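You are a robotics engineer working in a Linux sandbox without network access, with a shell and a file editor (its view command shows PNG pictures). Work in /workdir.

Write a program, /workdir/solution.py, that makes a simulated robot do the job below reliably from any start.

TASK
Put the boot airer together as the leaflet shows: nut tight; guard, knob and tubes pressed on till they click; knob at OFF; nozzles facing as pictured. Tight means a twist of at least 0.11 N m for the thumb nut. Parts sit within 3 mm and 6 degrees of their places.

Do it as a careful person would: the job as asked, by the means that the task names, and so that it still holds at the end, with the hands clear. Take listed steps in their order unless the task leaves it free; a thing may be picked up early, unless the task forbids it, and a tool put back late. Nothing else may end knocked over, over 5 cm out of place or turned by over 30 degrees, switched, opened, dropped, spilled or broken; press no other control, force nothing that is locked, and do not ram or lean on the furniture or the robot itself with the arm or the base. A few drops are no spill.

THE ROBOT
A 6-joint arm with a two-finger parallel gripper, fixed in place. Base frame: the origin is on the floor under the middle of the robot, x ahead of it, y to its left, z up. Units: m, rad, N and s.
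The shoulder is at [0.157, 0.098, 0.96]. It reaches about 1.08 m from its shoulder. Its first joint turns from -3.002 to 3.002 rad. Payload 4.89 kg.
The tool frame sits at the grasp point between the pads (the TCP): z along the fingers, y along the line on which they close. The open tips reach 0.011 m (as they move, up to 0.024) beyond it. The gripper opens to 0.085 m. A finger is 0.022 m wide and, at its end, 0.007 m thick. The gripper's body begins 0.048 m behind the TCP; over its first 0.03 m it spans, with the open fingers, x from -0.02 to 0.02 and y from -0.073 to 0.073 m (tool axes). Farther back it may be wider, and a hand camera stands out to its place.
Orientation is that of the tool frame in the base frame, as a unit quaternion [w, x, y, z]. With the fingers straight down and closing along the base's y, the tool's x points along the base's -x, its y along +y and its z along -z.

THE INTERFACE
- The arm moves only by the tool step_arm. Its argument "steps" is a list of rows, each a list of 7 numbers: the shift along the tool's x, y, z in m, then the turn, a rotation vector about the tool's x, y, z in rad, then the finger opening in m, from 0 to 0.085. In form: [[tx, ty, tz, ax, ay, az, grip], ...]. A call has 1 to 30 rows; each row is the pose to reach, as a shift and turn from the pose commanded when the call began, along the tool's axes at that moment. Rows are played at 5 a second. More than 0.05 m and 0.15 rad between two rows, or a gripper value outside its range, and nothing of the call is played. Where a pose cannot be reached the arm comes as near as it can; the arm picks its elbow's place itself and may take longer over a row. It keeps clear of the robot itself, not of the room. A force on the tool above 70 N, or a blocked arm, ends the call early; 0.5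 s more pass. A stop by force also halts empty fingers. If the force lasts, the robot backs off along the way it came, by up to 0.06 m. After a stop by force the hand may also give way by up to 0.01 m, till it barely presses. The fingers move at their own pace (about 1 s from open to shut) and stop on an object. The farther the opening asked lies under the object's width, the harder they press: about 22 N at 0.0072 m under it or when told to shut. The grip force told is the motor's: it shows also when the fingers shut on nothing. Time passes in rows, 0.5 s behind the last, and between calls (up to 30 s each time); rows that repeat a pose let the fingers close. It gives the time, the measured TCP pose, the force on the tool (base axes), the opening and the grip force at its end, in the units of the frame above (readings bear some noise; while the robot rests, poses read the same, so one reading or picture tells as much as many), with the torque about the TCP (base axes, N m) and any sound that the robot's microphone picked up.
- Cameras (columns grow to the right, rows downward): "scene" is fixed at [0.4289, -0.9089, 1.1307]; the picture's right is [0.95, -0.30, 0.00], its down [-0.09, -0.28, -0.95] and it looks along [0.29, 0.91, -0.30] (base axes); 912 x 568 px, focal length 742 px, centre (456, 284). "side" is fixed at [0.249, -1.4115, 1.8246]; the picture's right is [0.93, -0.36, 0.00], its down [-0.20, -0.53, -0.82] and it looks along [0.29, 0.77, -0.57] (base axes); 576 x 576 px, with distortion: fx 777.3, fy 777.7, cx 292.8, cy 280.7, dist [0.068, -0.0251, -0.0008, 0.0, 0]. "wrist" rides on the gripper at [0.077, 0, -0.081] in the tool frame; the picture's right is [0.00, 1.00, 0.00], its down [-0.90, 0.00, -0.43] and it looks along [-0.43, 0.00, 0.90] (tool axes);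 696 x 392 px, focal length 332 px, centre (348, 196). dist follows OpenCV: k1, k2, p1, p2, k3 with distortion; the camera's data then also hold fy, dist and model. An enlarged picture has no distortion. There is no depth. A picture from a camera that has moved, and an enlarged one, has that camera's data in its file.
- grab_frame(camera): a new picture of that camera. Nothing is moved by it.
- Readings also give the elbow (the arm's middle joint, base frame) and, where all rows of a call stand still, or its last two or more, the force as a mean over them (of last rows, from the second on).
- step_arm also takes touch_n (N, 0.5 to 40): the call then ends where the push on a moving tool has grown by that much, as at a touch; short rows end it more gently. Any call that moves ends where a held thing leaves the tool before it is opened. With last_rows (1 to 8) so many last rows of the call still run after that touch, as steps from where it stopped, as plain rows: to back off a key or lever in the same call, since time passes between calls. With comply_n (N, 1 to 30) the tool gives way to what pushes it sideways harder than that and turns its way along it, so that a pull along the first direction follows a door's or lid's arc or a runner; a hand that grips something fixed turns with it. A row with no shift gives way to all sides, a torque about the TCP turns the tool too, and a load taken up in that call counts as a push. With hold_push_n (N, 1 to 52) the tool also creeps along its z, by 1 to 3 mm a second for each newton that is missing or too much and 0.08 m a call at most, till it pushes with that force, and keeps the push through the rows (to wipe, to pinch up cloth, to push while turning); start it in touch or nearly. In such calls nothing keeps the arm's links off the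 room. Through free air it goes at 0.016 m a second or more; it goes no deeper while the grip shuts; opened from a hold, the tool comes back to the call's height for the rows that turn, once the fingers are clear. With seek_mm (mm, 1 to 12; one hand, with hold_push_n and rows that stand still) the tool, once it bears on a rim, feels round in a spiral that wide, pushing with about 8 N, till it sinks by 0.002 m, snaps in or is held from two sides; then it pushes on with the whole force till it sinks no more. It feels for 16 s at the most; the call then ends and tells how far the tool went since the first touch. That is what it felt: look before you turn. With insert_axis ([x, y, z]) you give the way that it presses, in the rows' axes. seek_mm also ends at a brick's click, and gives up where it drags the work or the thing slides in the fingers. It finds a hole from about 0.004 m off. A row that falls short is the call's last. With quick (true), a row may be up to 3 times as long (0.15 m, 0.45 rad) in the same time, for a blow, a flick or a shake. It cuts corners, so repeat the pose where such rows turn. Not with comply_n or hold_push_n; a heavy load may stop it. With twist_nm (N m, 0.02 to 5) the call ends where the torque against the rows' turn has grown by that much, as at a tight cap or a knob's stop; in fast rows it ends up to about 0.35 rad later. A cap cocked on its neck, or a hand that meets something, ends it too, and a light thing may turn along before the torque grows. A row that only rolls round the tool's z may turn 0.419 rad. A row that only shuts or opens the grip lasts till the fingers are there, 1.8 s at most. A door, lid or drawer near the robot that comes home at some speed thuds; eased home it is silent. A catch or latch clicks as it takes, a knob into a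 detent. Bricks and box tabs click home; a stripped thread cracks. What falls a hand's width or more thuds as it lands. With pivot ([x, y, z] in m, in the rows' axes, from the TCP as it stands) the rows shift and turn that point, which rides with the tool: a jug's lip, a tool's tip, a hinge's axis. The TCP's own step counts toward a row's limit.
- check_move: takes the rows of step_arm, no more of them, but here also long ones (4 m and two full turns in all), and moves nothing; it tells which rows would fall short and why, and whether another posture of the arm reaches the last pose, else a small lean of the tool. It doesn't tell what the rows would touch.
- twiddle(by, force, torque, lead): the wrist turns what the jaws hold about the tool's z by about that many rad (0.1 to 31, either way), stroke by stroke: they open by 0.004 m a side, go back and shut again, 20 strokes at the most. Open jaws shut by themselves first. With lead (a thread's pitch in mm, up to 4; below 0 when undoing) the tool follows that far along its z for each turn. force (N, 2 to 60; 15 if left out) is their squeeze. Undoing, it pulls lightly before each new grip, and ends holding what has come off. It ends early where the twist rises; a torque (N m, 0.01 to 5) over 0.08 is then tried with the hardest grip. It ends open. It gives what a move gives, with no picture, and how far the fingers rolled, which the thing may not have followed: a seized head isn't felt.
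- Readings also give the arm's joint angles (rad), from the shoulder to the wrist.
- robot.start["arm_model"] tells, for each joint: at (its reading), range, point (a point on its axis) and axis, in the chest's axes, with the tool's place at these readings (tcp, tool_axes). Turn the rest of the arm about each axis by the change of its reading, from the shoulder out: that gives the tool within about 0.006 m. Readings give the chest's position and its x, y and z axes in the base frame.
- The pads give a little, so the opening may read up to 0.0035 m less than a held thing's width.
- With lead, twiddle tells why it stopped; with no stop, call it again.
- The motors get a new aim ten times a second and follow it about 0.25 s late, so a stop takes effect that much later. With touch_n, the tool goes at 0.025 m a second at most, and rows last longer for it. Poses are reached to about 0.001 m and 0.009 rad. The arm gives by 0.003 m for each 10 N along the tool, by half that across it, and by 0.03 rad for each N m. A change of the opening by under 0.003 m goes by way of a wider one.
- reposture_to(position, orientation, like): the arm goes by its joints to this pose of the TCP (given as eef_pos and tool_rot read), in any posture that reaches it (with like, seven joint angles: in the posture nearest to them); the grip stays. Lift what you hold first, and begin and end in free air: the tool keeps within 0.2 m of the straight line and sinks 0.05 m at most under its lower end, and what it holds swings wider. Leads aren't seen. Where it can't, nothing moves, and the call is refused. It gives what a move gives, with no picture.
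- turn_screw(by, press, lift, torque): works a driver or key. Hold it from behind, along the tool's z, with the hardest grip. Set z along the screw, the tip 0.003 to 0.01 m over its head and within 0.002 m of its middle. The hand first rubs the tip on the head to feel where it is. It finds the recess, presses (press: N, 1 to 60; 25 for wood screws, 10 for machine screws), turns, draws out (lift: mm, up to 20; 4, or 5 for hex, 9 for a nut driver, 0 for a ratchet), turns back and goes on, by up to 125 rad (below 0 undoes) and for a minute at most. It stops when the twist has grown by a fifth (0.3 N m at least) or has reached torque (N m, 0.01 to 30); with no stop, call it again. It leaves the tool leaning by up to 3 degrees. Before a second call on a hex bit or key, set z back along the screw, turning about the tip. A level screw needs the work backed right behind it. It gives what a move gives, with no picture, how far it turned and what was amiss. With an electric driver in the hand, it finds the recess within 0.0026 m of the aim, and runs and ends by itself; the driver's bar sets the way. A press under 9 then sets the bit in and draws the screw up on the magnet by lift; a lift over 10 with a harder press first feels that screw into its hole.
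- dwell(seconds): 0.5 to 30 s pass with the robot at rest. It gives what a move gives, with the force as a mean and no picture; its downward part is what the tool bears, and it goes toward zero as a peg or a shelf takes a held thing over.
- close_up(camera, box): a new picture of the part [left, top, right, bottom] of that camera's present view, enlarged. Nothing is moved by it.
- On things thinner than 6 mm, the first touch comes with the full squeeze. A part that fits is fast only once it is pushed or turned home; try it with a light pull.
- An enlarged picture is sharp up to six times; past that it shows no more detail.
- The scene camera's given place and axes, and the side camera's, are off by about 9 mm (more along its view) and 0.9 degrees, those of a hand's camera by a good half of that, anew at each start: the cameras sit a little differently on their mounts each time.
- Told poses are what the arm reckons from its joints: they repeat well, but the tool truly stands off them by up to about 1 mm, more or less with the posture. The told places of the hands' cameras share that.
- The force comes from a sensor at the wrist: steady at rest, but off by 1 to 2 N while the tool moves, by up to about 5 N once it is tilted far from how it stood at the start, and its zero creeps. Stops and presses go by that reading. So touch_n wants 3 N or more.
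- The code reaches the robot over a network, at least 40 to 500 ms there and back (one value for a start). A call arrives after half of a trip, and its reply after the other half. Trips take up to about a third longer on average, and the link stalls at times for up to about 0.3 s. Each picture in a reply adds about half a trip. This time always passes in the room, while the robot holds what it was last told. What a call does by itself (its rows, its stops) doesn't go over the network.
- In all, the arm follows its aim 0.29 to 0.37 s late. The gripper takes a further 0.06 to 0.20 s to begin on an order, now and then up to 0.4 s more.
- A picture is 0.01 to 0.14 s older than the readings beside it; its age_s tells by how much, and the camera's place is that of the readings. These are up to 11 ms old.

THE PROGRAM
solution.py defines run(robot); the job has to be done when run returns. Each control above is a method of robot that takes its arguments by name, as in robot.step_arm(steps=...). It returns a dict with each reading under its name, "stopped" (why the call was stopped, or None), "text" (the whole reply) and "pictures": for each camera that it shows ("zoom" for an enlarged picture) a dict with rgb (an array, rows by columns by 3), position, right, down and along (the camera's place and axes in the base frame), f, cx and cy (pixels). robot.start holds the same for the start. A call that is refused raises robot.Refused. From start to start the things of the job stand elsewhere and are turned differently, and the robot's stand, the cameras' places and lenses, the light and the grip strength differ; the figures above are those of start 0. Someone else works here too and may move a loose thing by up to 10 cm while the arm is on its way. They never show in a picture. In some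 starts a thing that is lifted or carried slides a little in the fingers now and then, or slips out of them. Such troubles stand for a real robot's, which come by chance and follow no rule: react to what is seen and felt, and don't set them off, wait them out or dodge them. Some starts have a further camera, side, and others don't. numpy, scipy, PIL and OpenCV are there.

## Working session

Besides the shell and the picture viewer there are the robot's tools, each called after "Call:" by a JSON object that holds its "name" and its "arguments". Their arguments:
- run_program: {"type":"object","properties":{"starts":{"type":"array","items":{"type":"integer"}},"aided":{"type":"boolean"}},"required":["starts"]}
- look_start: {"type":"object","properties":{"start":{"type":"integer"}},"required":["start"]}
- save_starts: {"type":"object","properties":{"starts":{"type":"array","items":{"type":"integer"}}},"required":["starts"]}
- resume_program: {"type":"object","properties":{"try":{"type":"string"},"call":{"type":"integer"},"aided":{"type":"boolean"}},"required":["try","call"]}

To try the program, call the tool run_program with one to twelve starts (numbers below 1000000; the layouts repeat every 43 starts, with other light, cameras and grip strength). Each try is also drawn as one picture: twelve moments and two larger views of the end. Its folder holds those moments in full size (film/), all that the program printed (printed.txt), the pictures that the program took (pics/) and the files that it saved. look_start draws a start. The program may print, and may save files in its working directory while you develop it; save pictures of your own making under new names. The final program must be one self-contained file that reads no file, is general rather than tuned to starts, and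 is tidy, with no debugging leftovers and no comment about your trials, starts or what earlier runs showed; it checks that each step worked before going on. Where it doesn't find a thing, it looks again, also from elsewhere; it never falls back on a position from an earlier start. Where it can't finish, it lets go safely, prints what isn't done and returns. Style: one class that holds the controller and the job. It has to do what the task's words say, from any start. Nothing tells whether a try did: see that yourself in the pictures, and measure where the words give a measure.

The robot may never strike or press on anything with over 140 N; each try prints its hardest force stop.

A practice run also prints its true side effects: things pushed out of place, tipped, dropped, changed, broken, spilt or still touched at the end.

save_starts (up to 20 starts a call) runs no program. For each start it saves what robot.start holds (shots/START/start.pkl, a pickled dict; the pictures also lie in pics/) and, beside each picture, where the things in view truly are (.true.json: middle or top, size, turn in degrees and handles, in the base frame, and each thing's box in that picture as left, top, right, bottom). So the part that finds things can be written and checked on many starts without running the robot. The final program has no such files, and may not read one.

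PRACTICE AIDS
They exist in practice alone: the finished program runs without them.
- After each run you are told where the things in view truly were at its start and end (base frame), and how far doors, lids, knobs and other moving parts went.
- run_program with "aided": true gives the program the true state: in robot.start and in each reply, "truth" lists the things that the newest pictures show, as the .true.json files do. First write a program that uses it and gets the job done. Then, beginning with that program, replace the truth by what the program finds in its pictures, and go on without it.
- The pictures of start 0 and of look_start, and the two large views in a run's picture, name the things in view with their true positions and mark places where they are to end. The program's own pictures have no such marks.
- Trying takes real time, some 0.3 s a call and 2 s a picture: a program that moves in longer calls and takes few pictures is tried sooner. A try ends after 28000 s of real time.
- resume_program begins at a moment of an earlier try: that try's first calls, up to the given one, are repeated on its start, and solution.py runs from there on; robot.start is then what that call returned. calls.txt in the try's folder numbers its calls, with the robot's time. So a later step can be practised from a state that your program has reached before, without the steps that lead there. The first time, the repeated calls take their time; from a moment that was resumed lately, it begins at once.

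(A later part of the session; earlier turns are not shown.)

View /tmp/a.png

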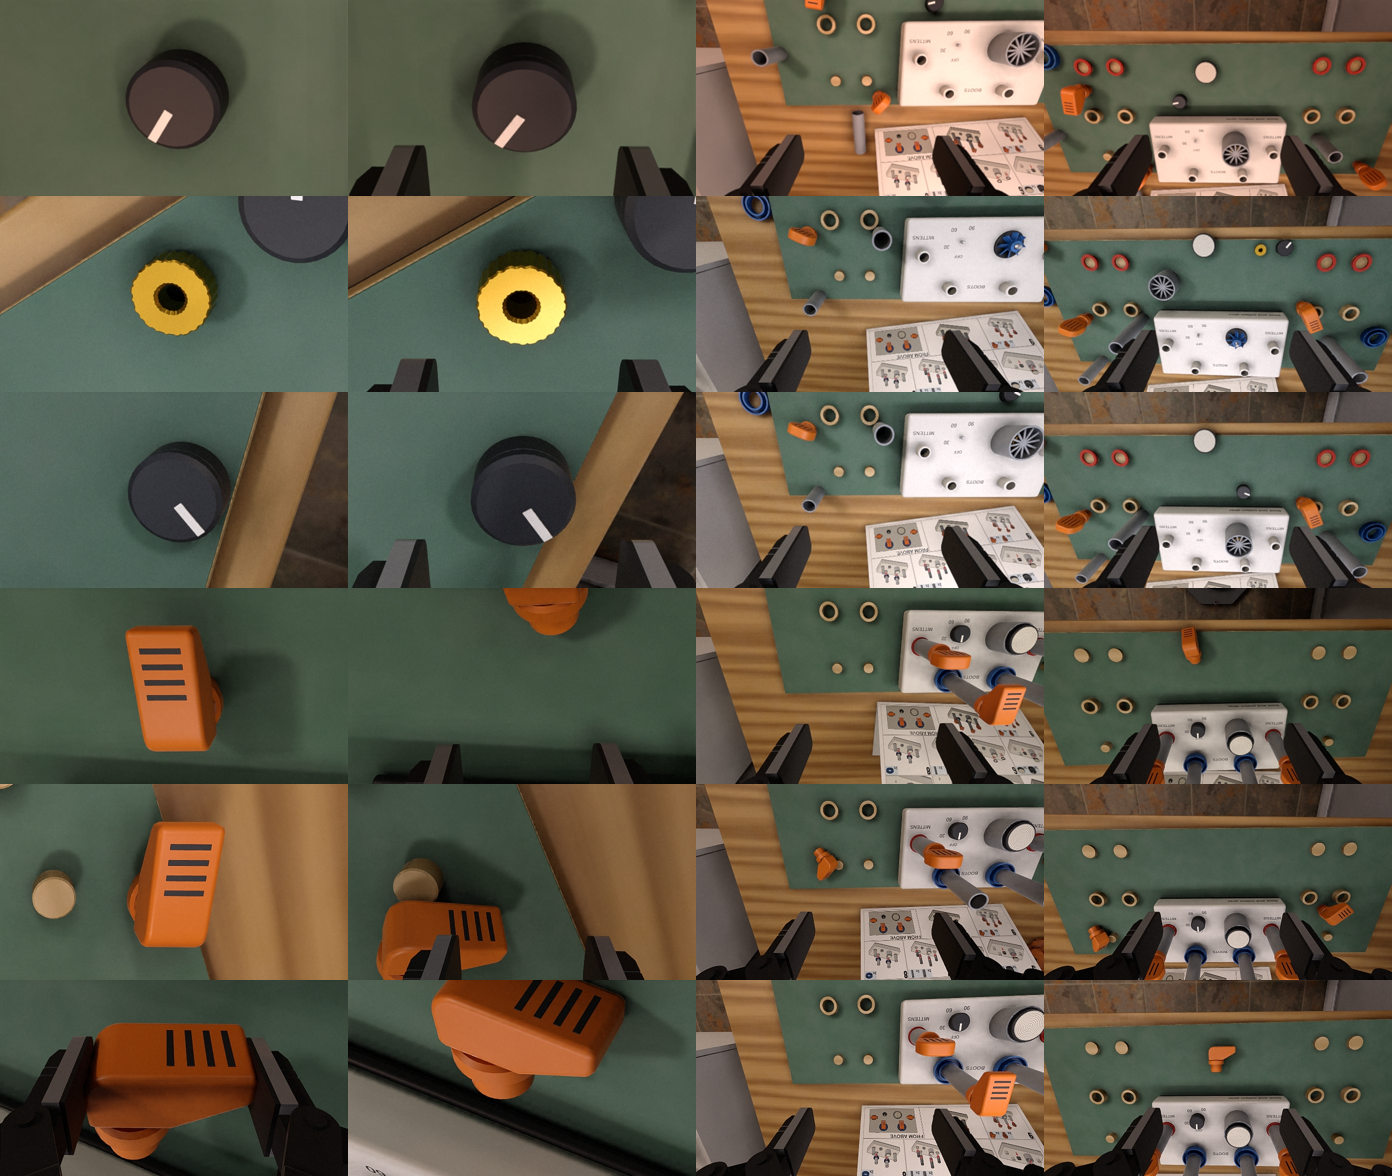

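Call:
{"name": "run_program", "arguments": {"starts": [1291,1336,1382,1427,1473,1519,1565,1609,1654,1700,1745,1792], "aided": false}}

```text
start 1291: the program ran to its end; ended at 815 s after 387 calls; force stops 0; side effects: none; picture: runs/044_start1291/film.png
truly, at the start (base frame, m): heater base middle [0.624, 0.045, 0.793], turned -89.0 degrees; fan wheel middle [0.42, 0.214, 0.759], turned 102.0 degrees; air filter middle [0.43, -0.067, 0.758], turned -84.0 degrees; seal ring middle [0.407, 0.351, 0.761], turned -89.0 degrees; boot nozzle middle [0.572, 0.489, 0.779], turned 73.0 degrees; drip collar middle [0.62, 0.321, 0.758], turned 125.0 degrees; seal ring middle [0.417, -0.269, 0.761], turned -89.0 degrees; boot nozzle middle [0.396, -0.14, 0.779], turned 86.0 degrees; drip collar middle [0.497, -0.17, 0.758], turned 121.0 degrees; seal ring middle [0.408, 0.276, 0.761], turned -89.0 degrees; mitten nozzle middle [0.589, 0.238, 0.789], turned -174.0 degrees; seal ring middle [0.416, -0.194, 0.761], turned -89.0 degrees; mitten nozzle middle [0.552, -0.343, 0.789], turned -44.0 degrees; thumb nut middle [0.609, 0.418, 0.755], turned -68.0 degrees; fan guard middle [0.378, 0.028, 0.775], turned 67.0 degrees; timer knob middle [0.355, -0.066, 0.755], turned -144.0 degrees
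truly, at the end (base frame, m): heater base middle [0.624, 0.045, 0.793], turned -89.0 degrees; fan wheel middle [0.583, 0.084, 0.819], turned 111.0 degrees; air filter middle [0.584, 0.084, 0.855], turned -113.0 degrees; seal ring middle [0.675, -0.016, 0.807], turned -119.0 degrees; boot nozzle middle [0.659, 0.108, 0.946], turned -89.0 degrees; drip collar middle [0.675, -0.016, 0.818], turned 45.0 degrees; seal ring middle [0.673, 0.108, 0.807], turned -89.0 degrees; boot nozzle middle [0.661, -0.017, 0.946], turned -89.0 degrees; drip collar middle [0.673, 0.107, 0.818], turned 121.0 degrees; seal ring middle [0.606, -0.084, 0.807], turned 0.0 degrees; mitten nozzle middle [0.606, -0.084, 0.911], turned 91.0 degrees; seal ring middle [0.602, 0.172, 0.807], turned -29.0 degrees; mitten nozzle middle [0.602, 0.172, 0.911], turned -89.0 degrees; thumb nut middle [0.583, 0.084, 0.834], turned -32.0 degrees; fan guard middle [0.583, 0.084, 0.829], turned 67.0 degrees; timer knob middle [0.579, -0.008, 0.813], turned -89.0 degrees
The boot airer is assembled.

start 1336: the program ran to its end; ended at 866 s after 372 calls; force stops 0; side effects: none; picture: runs/044_start1336/film.png
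truly, at the start (base frame, m): heater base middle [0.784, 0.144, 0.793], turned -90.0 degrees; fan wheel middle [0.585, 0.31, 0.759], turned -83.0 degrees; air filter middle [0.646, -0.036, 0.758], turned 41.0 degrees; seal ring middle [0.569, 0.452, 0.761], turned -90.0 degrees; boot nozzle middle [0.727, 0.512, 0.779], turned -22.0 degrees; drip collar middle [0.64, 0.62, 0.753], turned 37.0 degrees; seal ring middle [0.574, -0.168, 0.761], turned -90.0 degrees; boot nozzle middle [0.704, -0.301, 0.779], turned 9.0 degrees; drip collar middle [0.546, -0.252, 0.758], turned -69.0 degrees; seal ring middle [0.57, 0.377, 0.761], turned -90.0 degrees; mitten nozzle middle [0.755, 0.352, 0.789], turned -167.0 degrees; seal ring middle [0.573, -0.093, 0.761], turned -90.0 degrees; mitten nozzle middle [0.863, -0.22, 0.789], turned -18.0 degrees; thumb nut middle [0.541, 0.534, 0.755], turned 146.0 degrees; fan guard middle [0.556, 0.226, 0.775], turned 112.0 degrees; timer knob middle [0.535, 0.044, 0.759], turned -9.0 degrees
truly, at the end (base frame, m): heater base middle [0.783, 0.144, 0.793], turned -90.0 degrees; fan wheel middle [0.743, 0.184, 0.819], turned -90.0 degrees; air filter middle [0.744, 0.184, 0.855], turned 41.0 degrees; seal ring middle [0.762, 0.272, 0.807], turned -88.0 degrees; boot nozzle middle [0.819, 0.207, 0.946], turned -89.0 degrees; drip collar middle [0.834, 0.082, 0.818], turned -50.0 degrees; seal ring middle [0.764, 0.016, 0.807], turned -147.0 degrees; boot nozzle middle [0.821, 0.082, 0.946], turned -90.0 degrees; drip collar middle [0.833, 0.206, 0.818], turned -72.0 degrees; seal ring middle [0.834, 0.083, 0.807], turned -90.0 degrees; mitten nozzle middle [0.765, 0.015, 0.911], turned 91.0 degrees; seal ring middle [0.834,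 0.207, 0.807], turned -90.0 degrees; mitten nozzle middle [0.763, 0.271, 0.911], turned -89.0 degrees; thumb nut middle [0.743, 0.184, 0.834], turned 159.0 degrees; fan guard middle [0.743, 0.184, 0.829], turned 112.0 degrees; timer knob middle [0.738, 0.092, 0.813], turned -89.0 degrees
The boot airer is assembled.

start 1382: the program ran to its end; ended at 900 s after 428 calls; force stops 0; side effects: none; picture: runs/044_start1382/film.png
truly, at the start (base frame, m): heater base middle [0.725, 0.185, 0.793], turned -90.0 degrees; fan wheel middle [0.59, 0.253, 0.759], turned 164.0 degrees; air filter middle [0.505, 0.122, 0.758], turned 23.0 degrees; seal ring middle [0.513, 0.495, 0.761], turned -90.0 degrees; boot nozzle middle [0.612, 0.653, 0.769], turned 40.0 degrees; drip collar middle [0.526, 0.605, 0.758], turned 2.0 degrees; seal ring middle [0.513, -0.125, 0.761], turned -90.0 degrees; boot nozzle middle [0.537, 0.044, 0.779], turned -76.0 degrees; drip collar middle [0.759, -0.207, 0.758], turned 75.0 degrees; seal ring middle [0.513, 0.42, 0.761], turned -90.0 degrees; mitten nozzle middle [0.656, 0.555, 0.789], turned 119.0 degrees; seal ring middle [0.513, -0.05, 0.761], turned -90.0 degrees; mitten nozzle middle [0.903, -0.187, 0.755], turned -85.0 degrees; thumb nut middle [0.697, 0.444, 0.755], turned -179.0 degrees; fan guard middle [0.478, 0.23, 0.775], turned -4.0 degrees; timer knob middle [0.83, -0.066, 0.759], turned -16.0 degrees
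truly, at the end (base frame, m): heater base middle [0.725, 0.185, 0.793], turned -90.0 degrees; fan wheel middle [0.685, 0.225, 0.819], turned 165.0 degrees; air filter middle [0.686, 0.225, 0.855], turned 53.0 degrees; seal ring middle [0.705, 0.058, 0.807], turned -89.0 degrees; boot nozzle middle [0.761, 0.123, 0.946], turned -90.0 degrees; drip collar middle [0.776, 0.247, 0.818], turned 2.0 degrees; seal ring middle [0.775, 0.248, 0.807], turned -88.0 degrees; boot nozzle middle [0.762, 0.247, 0.946], turned -90.0 degrees; drip collar middle [0.775, 0.122, 0.818], turned 76.0 degrees; seal ring middle [0.705, 0.314, 0.807], turned -90.0 degrees; mitten nozzle middle [0.705, 0.058, 0.911], turned -89.0 degrees; seal ring middle [0.775, 0.123, 0.807], turned -90.0 degrees; mitten nozzle middle [0.705, 0.313, 0.911], turned -90.0 degrees; thumb nut middle [0.685, 0.225, 0.834], turned -173.0 degrees; fan guard middle [0.685, 0.225, 0.829], turned -4.0 degrees; timer knob middle [0.679, 0.133, 0.813], turned -89.0 degrees
The boot airer is assembled.

start 1427: the program ran to its end; ended at 1856 s after 764 calls; force stops 0; side effects: none; picture: runs/044_start1427/film.png
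truly, at the start (base frame, m): heater base middle [0.826, 0.195, 0.793], turned -91.0 degrees; fan wheel middle [0.681, 0.332, 0.759], turned -91.0 degrees; air filter middle [0.688, 0.201, 0.758], turned -66.0 degrees; seal ring middle [0.618, 0.508, 0.761], turned -91.0 degrees; boot nozzle middle [0.877, 0.589, 0.779], turned -105.0 degrees; drip collar middle [0.646, 0.683, 0.748], turned 47.0 degrees; seal ring middle [0.61, -0.112, 0.761], turned -91.0 degrees; boot nozzle middle [0.675, -0.003, 0.779], turned 170.0 degrees; drip collar middle [0.692, -0.194, 0.758], turned -177.0 degrees; seal ring middle [0.617, 0.433, 0.761], turned -91.0 degrees; mitten nozzle middle [0.812, 0.446, 0.789], turned -36.0 degrees; seal ring middle [0.611, -0.037, 0.761], turned -91.0 degrees; mitten nozzle middle [0.793, -0.227, 0.789], turned -19.0 degrees; thumb nut middle [0.605, 0.373, 0.755], turned 83.0 degrees; fan guard middle [0.57, 0.274, 0.775], turned -60.0 degrees; timer knob middle [0.912, -0.051, 0.759], turned 109.0 degrees
truly, at the end (base frame, m): heater base middle [0.826, 0.195, 0.793], turned -91.0 degrees; fan wheel middle [0.787, 0.235, 0.819], turned -107.0 degrees; air filter middle [0.787, 0.236, 0.855], turned -59.0 degrees; seal ring middle [0.804, 0.067, 0.807], turned -91.0 degrees; boot nozzle middle [0.974, 0.549, 0.769], turned -135.0 degrees; drip collar middle [0.876, 0.132, 0.818], turned -19.0 degrees; seal ring middle [0.877, 0.257, 0.807], turned -91.0 degrees; boot nozzle middle [0.675, -0.003, 0.779], turned 170.0 degrees; drip collar middle [0.878, 0.257, 0.818], turned -176.0 degrees; seal ring middle [0.807, 0.323, 0.807], turned -90.0 degrees; mitten nozzle middle [0.805, 0.068, 0.911], turned 89.0 degrees; seal ring middle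 [0.876, 0.132, 0.807], turned -95.0 degrees; mitten nozzle middle [0.808, 0.324, 0.911], turned 88.0 degrees; thumb nut middle [0.787, 0.235, 0.834], turned 105.0 degrees; fan guard middle [0.787, 0.235, 0.829], turned -59.0 degrees; timer knob middle [0.78, 0.143, 0.813], turned -91.0 degrees
Trying again: a move ended early (stopped in row 8: the held thing left the tool; the commanded pose is now the measured one).
Trying again: the thumb nut slipped from the fingers.
Trying again: a move ended early (stopped in row 8: the held thing left the tool; the commanded pose is now the measured one).
Trying again: the boot nozzle could not be gripped where it lay.
Trying again: the boot nozzle could not be gripped where it lay.
Trying again: the boot nozzle could not be gripped where it lay.
Trying again: the boot nozzle could not be gripped where it lay.
Trying again: the boot nozzle could not be gripped where it lay.
Trying again: the boot nozzle could not be gripped where it lay.
Trying again: the boot nozzle could not be gripped where it lay.
Trying again: the boot nozzle could not be gripped where it lay.
Trying again: the boot nozzle could not be gripped where it lay.
Trying again: the boot nozzle could not be gripped where it lay.
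Trying again: the boot nozzle could not be gripped where it lay.
Trying again: the boot nozzle could not be gripped where it lay.
Trying again: the boot nozzle could not be gripped where it lay.
Trying again: the boot nozzle could not be gripped where it lay.
Trying again: the boot nozzle could not be gripped where it lay.
Trying again: the boot nozzle could not be gripped where it lay.
Trying again: the boot nozzle could not be gripped where it lay.
Trying again: the boot nozzle could not be gripped where it lay.
Stopped: the boot nozzle could not be fitted.
Not fitted: 2 boot nozzle.

start 1473: the program ran to its end; ended at 827 s after 381 calls; force stops 0; side effects: none; picture: runs/044_start1473/film.png
truly, at the start (base frame, m): heater base middle [0.686, 0.039, 0.793], turned -90.0 degrees; fan wheel middle [0.54, 0.175, 0.759], turned -90.0 degrees; air filter middle [0.47, 0.02, 0.758], turned 102.0 degrees; seal ring middle [0.476, 0.35, 0.761], turned -90.0 degrees; boot nozzle middle [0.729, 0.424, 0.779], turned 34.0 degrees; drip collar middle [0.482, 0.466, 0.758], turned -73.0 degrees; seal ring middle [0.473, -0.27, 0.761], turned -90.0 degrees; boot nozzle middle [0.824, -0.253, 0.769], turned 132.0 degrees; drip collar middle [0.43, -0.343, 0.758], turned -102.0 degrees; seal ring middle [0.475, 0.275, 0.761], turned -90.0 degrees; mitten nozzle middle [0.589, 0.331, 0.789], turned -113.0 degrees; seal ring middle [0.474, -0.195, 0.761], turned -90.0 degrees; mitten nozzle middle [0.639, -0.275, 0.789], turned -169.0 degrees; thumb nut middle [0.553, 0.258, 0.755], turned -149.0 degrees; fan guard middle [0.546, 0.045, 0.775], turned 89.0 degrees; timer knob middle [0.432, 0.092, 0.759], turned 27.0 degrees
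truly, at the end (base frame, m): heater base middle [0.686, 0.04, 0.793], turned -90.0 degrees; fan wheel middle [0.647, 0.08, 0.819], turned -156.0 degrees; air filter middle [0.647, 0.08, 0.855], turned 101.0 degrees; seal ring middle [0.665, -0.088, 0.807], turned -89.0 degrees; boot nozzle middle [0.723, 0.101, 0.946], turned -90.0 degrees; drip collar middle [0.737, 0.101, 0.818], turned -80.0 degrees; seal ring middle [0.667, 0.168, 0.807], turned -90.0 degrees; boot nozzle middle [0.722, -0.023, 0.946], turned -90.0 degrees; drip collar middle [0.737, -0.023, 0.818], turned -110.0 degrees; seal ring middle [0.737, -0.023, 0.807], turned -90.0 degrees; mitten nozzle middle [0.666, -0.088, 0.911], turned -89.0 degrees; seal ring middle [0.737, 0.101, 0.807], turned -91.0 degrees; mitten nozzle middle [0.667, 0.168, 0.911], turned -90.0 degrees; thumb nut middle [0.647, 0.08, 0.834], turned -150.0 degrees; fan guard middle [0.647, 0.08, 0.829], turned 88.0 degrees; timer knob middle [0.64, -0.012, 0.813], turned -89.0 degrees
Trying again: the fan wheel is not where it was.
The boot airer is assembled.

start 1519: the program ran to its end; ended at 797 s after 386 calls; force stops 0; side effects: none; picture: runs/044_start1519/film.png
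truly, at the start (base frame, m): heater base middle [0.675, 0.085, 0.793], turned -90.0 degrees; fan wheel middle [0.528, 0.22, 0.759], turned -90.0 degrees; air filter middle [0.525, 0.03, 0.758], turned 100.0 degrees; seal ring middle [0.463, 0.395, 0.761], turned -90.0 degrees; boot nozzle middle [0.722, 0.416, 0.779], turned 4.0 degrees; drip collar middle [0.578, 0.519, 0.758], turned 81.0 degrees; seal ring middle [0.463, -0.225, 0.761], turned -90.0 degrees; boot nozzle middle [0.7, -0.148, 0.779], turned 81.0 degrees; drip collar middle [0.528, -0.372, 0.756], turned -104.0 degrees; seal ring middle [0.463, 0.32, 0.761], turned -90.0 degrees; mitten nozzle middle [0.495, 0.472, 0.789], turned 168.0 degrees; seal ring middle [0.463, -0.15, 0.761], turned -90.0 degrees; mitten nozzle middle [0.462, 0.042, 0.789], turned -87.0 degrees; thumb nut middle [0.532, -0.07, 0.755], turned 66.0 degrees; fan guard middle [0.458, 0.117, 0.775], turned 171.0 degrees; timer knob middle [0.548, -0.253, 0.759], turned -34.0 degrees
truly, at the end (base frame, m): heater base middle [0.675, 0.085, 0.793], turned -90.0 degrees; fan wheel middle [0.635, 0.125, 0.819], turned -90.0 degrees; air filter middle [0.635, 0.125, 0.855], turned 101.0 degrees; seal ring middle [0.655, -0.042, 0.807], turned -121.0 degrees; boot nozzle middle [0.711, 0.146, 0.946], turned -89.0 degrees; drip collar middle [0.725, 0.147, 0.818], turned 77.0 degrees; seal ring middle [0.724, 0.023, 0.807], turned -89.0 degrees; boot nozzle middle [0.711, 0.023, 0.946], turned -90.0 degrees; drip collar middle [0.725, 0.023, 0.818], turned 159.0 degrees; seal ring middle [0.725, 0.147, 0.807], turned -90.0 degrees; mitten nozzle middle [0.655, 0.213, 0.911], turned 90.0 degrees; seal ring middle [0.655, 0.214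, 0.807], turned -92.0 degrees; mitten nozzle middle [0.655, -0.043, 0.911], turned -90.0 degrees; thumb nut middle [0.635, 0.125, 0.834], turned 76.0 degrees; fan guard middle [0.635, 0.125, 0.829], turned -159.0 degrees; timer knob middle [0.629, 0.033, 0.813], turned -89.0 degrees
The boot airer is assembled.

start 1565: the program ran to its end; ended at 801 s after 378 calls; force stops 0; side effects: none; picture: runs/044_start1565/film.png
truly, at the start (base frame, m): heater base middle [0.675, 0.085, 0.793], turned -90.0 degrees; fan wheel middle [0.481, 0.225, 0.759], turned 175.0 degrees; air filter middle [0.435, 0.006, 0.758], turned -149.0 degrees; seal ring middle [0.463, 0.395, 0.761], turned -90.0 degrees; boot nozzle middle [0.668, 0.379, 0.779], turned -20.0 degrees; drip collar middle [0.436, 0.47, 0.758], turned -126.0 degrees; seal ring middle [0.463, -0.225, 0.761], turned -90.0 degrees; boot nozzle middle [0.642, -0.194, 0.779], turned 92.0 degrees; drip collar middle [0.544, -0.332, 0.758], turned 14.0 degrees; seal ring middle [0.463, 0.32, 0.761], turned -90.0 degrees; mitten nozzle middle [0.758, 0.312, 0.789], turned 51.0 degrees; seal ring middle [0.463, -0.15, 0.761], turned -90.0 degrees; mitten nozzle middle [0.71, -0.294, 0.789], turned 54.0 degrees; thumb nut middle [0.416, 0.119, 0.755], turned 142.0 degrees; fan guard middle [0.515, 0.108, 0.775], turned 121.0 degrees; timer knob middle [0.437, -0.281, 0.759], turned -125.0 degrees
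truly, at the end (base frame, m): heater base middle [0.675, 0.085, 0.793], turned -90.0 degrees; fan wheel middle [0.635, 0.125, 0.819], turned 180.0 degrees; air filter middle [0.635, 0.125, 0.855], turned -149.0 degrees; seal ring middle [0.725, 0.023, 0.807], turned -90.0 degrees; boot nozzle middle [0.711, 0.147, 0.946], turned -90.0 degrees; drip collar middle [0.725, 0.146, 0.818], turned -128.0 degrees; seal ring middle [0.655, 0.213, 0.807], turned -90.0 degrees; boot nozzle middle [0.711, 0.022, 0.946], turned -90.0 degrees; drip collar middle [0.726, 0.022, 0.818], turned 18.0 degrees; seal ring middle [0.654, -0.043, 0.807], turned -150.0 degrees; mitten nozzle middle [0.655, 0.213, 0.911], turned 90.0 degrees; seal ring middle [0.725, 0.147, 0.807], turned -90.0 degrees; mitten nozzle middle [0.655, -0.043, 0.911], turned 90.0 degrees; thumb nut middle [0.635, 0.125, 0.834], turned 144.0 degrees; fan guard middle [0.635, 0.125, 0.829], turned 121.0 degrees; timer knob middle [0.629, 0.033, 0.813], turned -90.0 degrees
The boot airer is assembled.

start 1609: the program ran to its end; ended at 1023 s after 421 calls; force stops 0; side effects: none; picture: runs/044_start1609/film.png
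truly, at the start (base frame, m): heater base middle [0.725, 0.135, 0.793], turned -90.0 degrees; fan wheel middle [0.503, 0.272, 0.759], turned -148.0 degrees; air filter middle [0.511, 0.088, 0.758], turned 47.0 degrees; seal ring middle [0.513, 0.445, 0.761], turned -90.0 degrees; boot nozzle middle [0.63, 0.475, 0.779], turned 12.0 degrees; drip collar middle [0.522, 0.522, 0.758], turned 119.0 degrees; seal ring middle [0.513, -0.175, 0.761], turned -90.0 degrees; boot nozzle middle [0.622, -0.376, 0.757], turned -97.0 degrees; drip collar middle [0.473, -0.011, 0.758], turned 7.0 degrees; seal ring middle [0.513, 0.37, 0.761], turned -90.0 degrees; mitten nozzle middle [0.554, 0.678, 0.755], turned 40.0 degrees; seal ring middle [0.513, -0.1, 0.761], turned -90.0 degrees; mitten nozzle middle [0.57, -0.239, 0.789], turned -38.0 degrees; thumb nut middle [0.731, 0.329, 0.755], turned -62.0 degrees; fan guard middle [0.548, 0.19, 0.775], turned -90.0 degrees; timer knob middle [0.557, -0.043, 0.759], turned -43.0 degrees
truly, at the end (base frame, m): heater base middle [0.725, 0.135, 0.793], turned -90.0 degrees; fan wheel middle [0.685, 0.175, 0.819], turned -150.0 degrees; air filter middle [0.685, 0.175, 0.855], turned 47.0 degrees; seal ring middle [0.705, 0.263, 0.807], turned -90.0 degrees; boot nozzle middle [0.761, 0.197, 0.946], turned -90.0 degrees; drip collar middle [0.775, 0.197, 0.818], turned 119.0 degrees; seal ring middle [0.775, 0.197, 0.807], turned -90.0 degrees; boot nozzle middle [0.761, 0.073, 0.946], turned -90.0 degrees; drip collar middle [0.775, 0.073, 0.818], turned 9.0 degrees; seal ring middle [0.704, 0.007, 0.807], turned -148.0 degrees; mitten nozzle middle [0.705, 0.263, 0.911], turned -90.0 degrees; seal ring middle [0.775, 0.073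, 0.807], turned -90.0 degrees; mitten nozzle middle [0.705, 0.007, 0.911], turned 91.0 degrees; fan guard middle [0.685, 0.175, 0.829], turned -90.0 degrees; timer knob middle [0.679, 0.083, 0.813], turned -90.0 degrees; long tube middle [0.775, 0.197, 0.873], turned 92.0 degrees
Trying again: the seal ring clung to a finger.
The boot airer is assembled.

start 1654: the program ran to its end; ended at 879 s after 385 calls; force stops 0; side effects: none; picture: runs/044_start1654/film.png
truly, at the start (base frame, m): heater base middle [0.725, 0.085, 0.793], turned -90.0 degrees; fan wheel middle [0.533, 0.046, 0.759], turned -152.0 degrees; air filter middle [0.497, -0.056, 0.758], turned -85.0 degrees; seal ring middle [0.513, 0.395, 0.761], turned -90.0 degrees; boot nozzle middle [0.573, 0.209, 0.779], turned 84.0 degrees; drip collar middle [0.582, 0.306, 0.758], turned 175.0 degrees; seal ring middle [0.513, -0.225, 0.761], turned -90.0 degrees; boot nozzle middle [0.721, -0.273, 0.779], turned -177.0 degrees; drip collar middle [0.509, -0.395, 0.748], turned 121.0 degrees; seal ring middle [0.513, 0.32, 0.761], turned -90.0 degrees; mitten nozzle middle [0.847, 0.422, 0.779], turned -173.0 degrees; seal ring middle [0.513, -0.15, 0.761], turned -90.0 degrees; mitten nozzle middle [0.646, -0.187, 0.789], turned -54.0 degrees; thumb nut middle [0.743, 0.28, 0.755], turned 13.0 degrees; fan guard middle [0.479, 0.197, 0.775], turned -175.0 degrees; timer knob middle [0.472, -0.293, 0.759], turned -153.0 degrees
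truly, at the end (base frame, m): heater base middle [0.725, 0.085, 0.793], turned -90.0 degrees; fan wheel middle [0.685, 0.125, 0.819], turned -158.0 degrees; air filter middle [0.686, 0.124, 0.855], turned -85.0 degrees; seal ring middle [0.705, 0.214, 0.807], turned -90.0 degrees; boot nozzle middle [0.761, 0.023, 0.946], turned -91.0 degrees; drip collar middle [0.775, 0.147, 0.818], turned 169.0 degrees; seal ring middle [0.775, 0.147, 0.807], turned -92.0 degrees; boot nozzle middle [0.761, 0.147, 0.946], turned -91.0 degrees; drip collar middle [0.775, 0.023, 0.818], turned -168.0 degrees; seal ring middle [0.705, -0.042, 0.807], turned -91.0 degrees; mitten nozzle middle [0.705, 0.214, 0.911], turned -90.0 degrees; seal ring middle [0.774, 0.023, 0.807], turned -93.0 degrees; mitten nozzle middle [0.705, -0.043, 0.911], turned 90.0 degrees; thumb nut middle [0.685, 0.125, 0.834], turned 94.0 degrees; fan guard middle [0.685, 0.125, 0.829], turned -175.0 degrees; timer knob middle [0.679, 0.033, 0.813], turned -91.0 degrees
The boot airer is assembled.

start 1700: the program ran to its end; ended at 877 s after 392 calls; force stops 0; side effects: none; picture: runs/044_start1700/film.png
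truly, at the start (base frame, m): heater base middle [0.775, 0.135, 0.793], turned -90.0 degrees; fan wheel middle [0.726, 0.51, 0.759], turned 1.0 degrees; air filter middle [0.629, 0.025, 0.758], turned 152.0 degrees; seal ring middle [0.563, 0.445, 0.761], turned -90.0 degrees; boot nozzle middle [0.664, 0.343, 0.779], turned -126.0 degrees; drip collar middle [0.677, 0.603, 0.754], turned 26.0 degrees; seal ring middle [0.563, -0.175, 0.761], turned -90.0 degrees; boot nozzle middle [0.636, -0.259, 0.779], turned -96.0 degrees; drip collar middle [0.798, -0.287, 0.758], turned -115.0 degrees; seal ring middle [0.563, 0.37, 0.761], turned -90.0 degrees; mitten nozzle middle [0.834, 0.537, 0.789], turned -99.0 degrees; seal ring middle [0.563, -0.1, 0.761], turned -90.0 degrees; mitten nozzle middle [0.942, -0.145, 0.755], turned 109.0 degrees; thumb nut middle [0.742, 0.369, 0.755], turned 85.0 degrees; fan guard middle [0.571, 0.231, 0.775], turned -143.0 degrees; timer knob middle [0.537, 0.058, 0.759], turned 174.0 degrees
truly, at the end (base frame, m): heater base middle [0.775, 0.135, 0.793], turned -90.0 degrees; fan wheel middle [0.735, 0.176, 0.819], turned -21.0 degrees; air filter middle [0.736, 0.175, 0.855], turned 152.0 degrees; seal ring middle [0.755, 0.007, 0.807], turned -35.0 degrees; boot nozzle middle [0.811, 0.073, 0.946], turned -90.0 degrees; drip collar middle [0.825, 0.073, 0.818], turned 112.0 degrees; seal ring middle [0.825, 0.074, 0.807], turned -90.0 degrees; boot nozzle middle [0.811, 0.197, 0.946], turned -90.0 degrees; drip collar middle [0.825, 0.197, 0.818], turned -114.0 degrees; seal ring middle [0.755, 0.263, 0.807], turned -90.0 degrees; mitten nozzle middle [0.755, 0.007, 0.911], turned 90.0 degrees; seal ring middle [0.824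, 0.197, 0.807], turned -90.0 degrees; mitten nozzle middle [0.755, 0.263, 0.911], turned 91.0 degrees; thumb nut middle [0.735, 0.175, 0.834], turned 92.0 degrees; fan guard middle [0.735, 0.175, 0.829], turned -145.0 degrees; timer knob middle [0.729, 0.083, 0.813], turned -90.0 degrees
The boot airer is assembled.

start 1745: the program ran to its end; ended at 829 s after 361 calls; force stops 0; side effects: none; picture: runs/044_start1745/film.png
truly, at the start (base frame, m): heater base middle [0.776, 0.139, 0.793], turned -90.0 degrees; fan wheel middle [0.635, 0.067, 0.759], turned 102.0 degrees; air filter middle [0.637, -0.106, 0.758], turned -65.0 degrees; seal ring middle [0.565, 0.45, 0.761], turned -90.0 degrees; boot nozzle middle [0.839, 0.379, 0.779], turned -22.0 degrees; drip collar middle [0.577, 0.602, 0.755], turned -5.0 degrees; seal ring middle [0.563, -0.17, 0.761], turned -90.0 degrees; boot nozzle middle [0.82, -0.252, 0.779], turned 148.0 degrees; drip collar middle [0.575, -0.023, 0.758], turned 96.0 degrees; seal ring middle [0.565, 0.375, 0.761], turned -90.0 degrees; mitten nozzle middle [0.53, 0.187, 0.789], turned 150.0 degrees; seal ring middle [0.563, -0.095, 0.761], turned -90.0 degrees; mitten nozzle middle [0.697, -0.248, 0.789], turned 104.0 degrees; thumb nut middle [0.518, 0.339, 0.755], turned 91.0 degrees; fan guard middle [0.522, 0.085, 0.775], turned -100.0 degrees; timer knob middle [0.613, 0.218, 0.759], turned -169.0 degrees
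truly, at the end (base frame, m): heater base middle [0.776, 0.139, 0.793], turned -90.0 degrees; fan wheel middle [0.736, 0.18, 0.819], turned 106.0 degrees; air filter middle [0.736, 0.179, 0.855], turned -65.0 degrees; seal ring middle [0.755, 0.012, 0.807], turned -150.0 degrees; boot nozzle middle [0.813, 0.201, 0.946], turned -90.0 degrees; drip collar middle [0.826, 0.078, 0.818], turned 79.0 degrees; seal ring middle [0.826, 0.201, 0.807], turned -89.0 degrees; boot nozzle middle [0.812, 0.077, 0.946], turned -90.0 degrees; drip collar middle [0.826, 0.2, 0.818], turned 98.0 degrees; seal ring middle [0.825, 0.077, 0.807], turned -90.0 degrees; mitten nozzle middle [0.757, 0.268, 0.911], turned -88.0 degrees; seal ring middle [0.757, 0.268, 0.807], turned -90.0 degrees; mitten nozzle middle [0.755, 0.011, 0.911], turned -90.0 degrees; thumb nut middle [0.736, 0.179, 0.834], turned 95.0 degrees; fan guard middle [0.736, 0.179, 0.829], turned -100.0 degrees; timer knob middle [0.73, 0.088, 0.813], turned -90.0 degrees
The boot airer is assembled.

start 1792: the program ran to its end; ended at 775 s after 355 calls; force stops 0; side effects: none; picture: runs/044_start1792/film.png
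truly, at the start (base frame, m): heater base middle [0.775, 0.035, 0.793], turned -90.0 degrees; fan wheel middle [0.523, 0.104, 0.759], turned 74.0 degrees; air filter middle [0.611, -0.132, 0.758], turned 100.0 degrees; seal ring middle [0.563, 0.345, 0.761], turned -90.0 degrees; boot nozzle middle [0.717, 0.463, 0.779], turned -50.0 degrees; drip collar middle [0.54, 0.432, 0.758], turned 152.0 degrees; seal ring middle [0.563, -0.275, 0.761], turned -90.0 degrees; boot nozzle middle [0.58, -0.47, 0.757], turned -141.0 degrees; drip collar middle [0.861, -0.315, 0.758], turned 83.0 degrees; seal ring middle [0.563, 0.27, 0.761], turned -90.0 degrees; mitten nozzle middle [0.877, 0.308, 0.789], turned -3.0 degrees; seal ring middle [0.563, -0.2, 0.761], turned -90.0 degrees; mitten nozzle middle [0.624, -0.357, 0.789], turned -2.0 degrees; thumb nut middle [0.626, 0.333, 0.755], turned 131.0 degrees; fan guard middle [0.587, -0.034, 0.775], turned -5.0 degrees; timer knob middle [0.505, -0.058, 0.756], turned -111.0 degrees
truly, at the end (base frame, m): heater base middle [0.775, 0.035, 0.793], turned -90.0 degrees; fan wheel middle [0.735, 0.075, 0.819], turned 73.0 degrees; air filter middle [0.735, 0.075, 0.855], turned 100.0 degrees; seal ring middle [0.755, 0.164, 0.807], turned -91.0 degrees; boot nozzle middle [0.811, 0.097, 0.946], turned -90.0 degrees; drip collar middle [0.825, -0.027, 0.818], turned 154.0 degrees; seal ring middle [0.825, -0.026, 0.807], turned -89.0 degrees; boot nozzle middle [0.811, -0.027, 0.946], turned -90.0 degrees; drip collar middle [0.825, 0.097, 0.818], turned 81.0 degrees; seal ring middle [0.825, 0.098, 0.807], turned -90.0 degrees; mitten nozzle middle [0.755, -0.093, 0.911], turned -89.0 degrees; seal ring middle [0.755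, -0.092, 0.807], turned -89.0 degrees; mitten nozzle middle [0.755, 0.163, 0.911], turned -91.0 degrees; thumb nut middle [0.735, 0.075, 0.834], turned 140.0 degrees; fan guard middle [0.735, 0.075, 0.829], turned -5.0 degrees; timer knob middle [0.729, -0.017, 0.813], turned -90.0 degrees
The boot airer is assembled.
```

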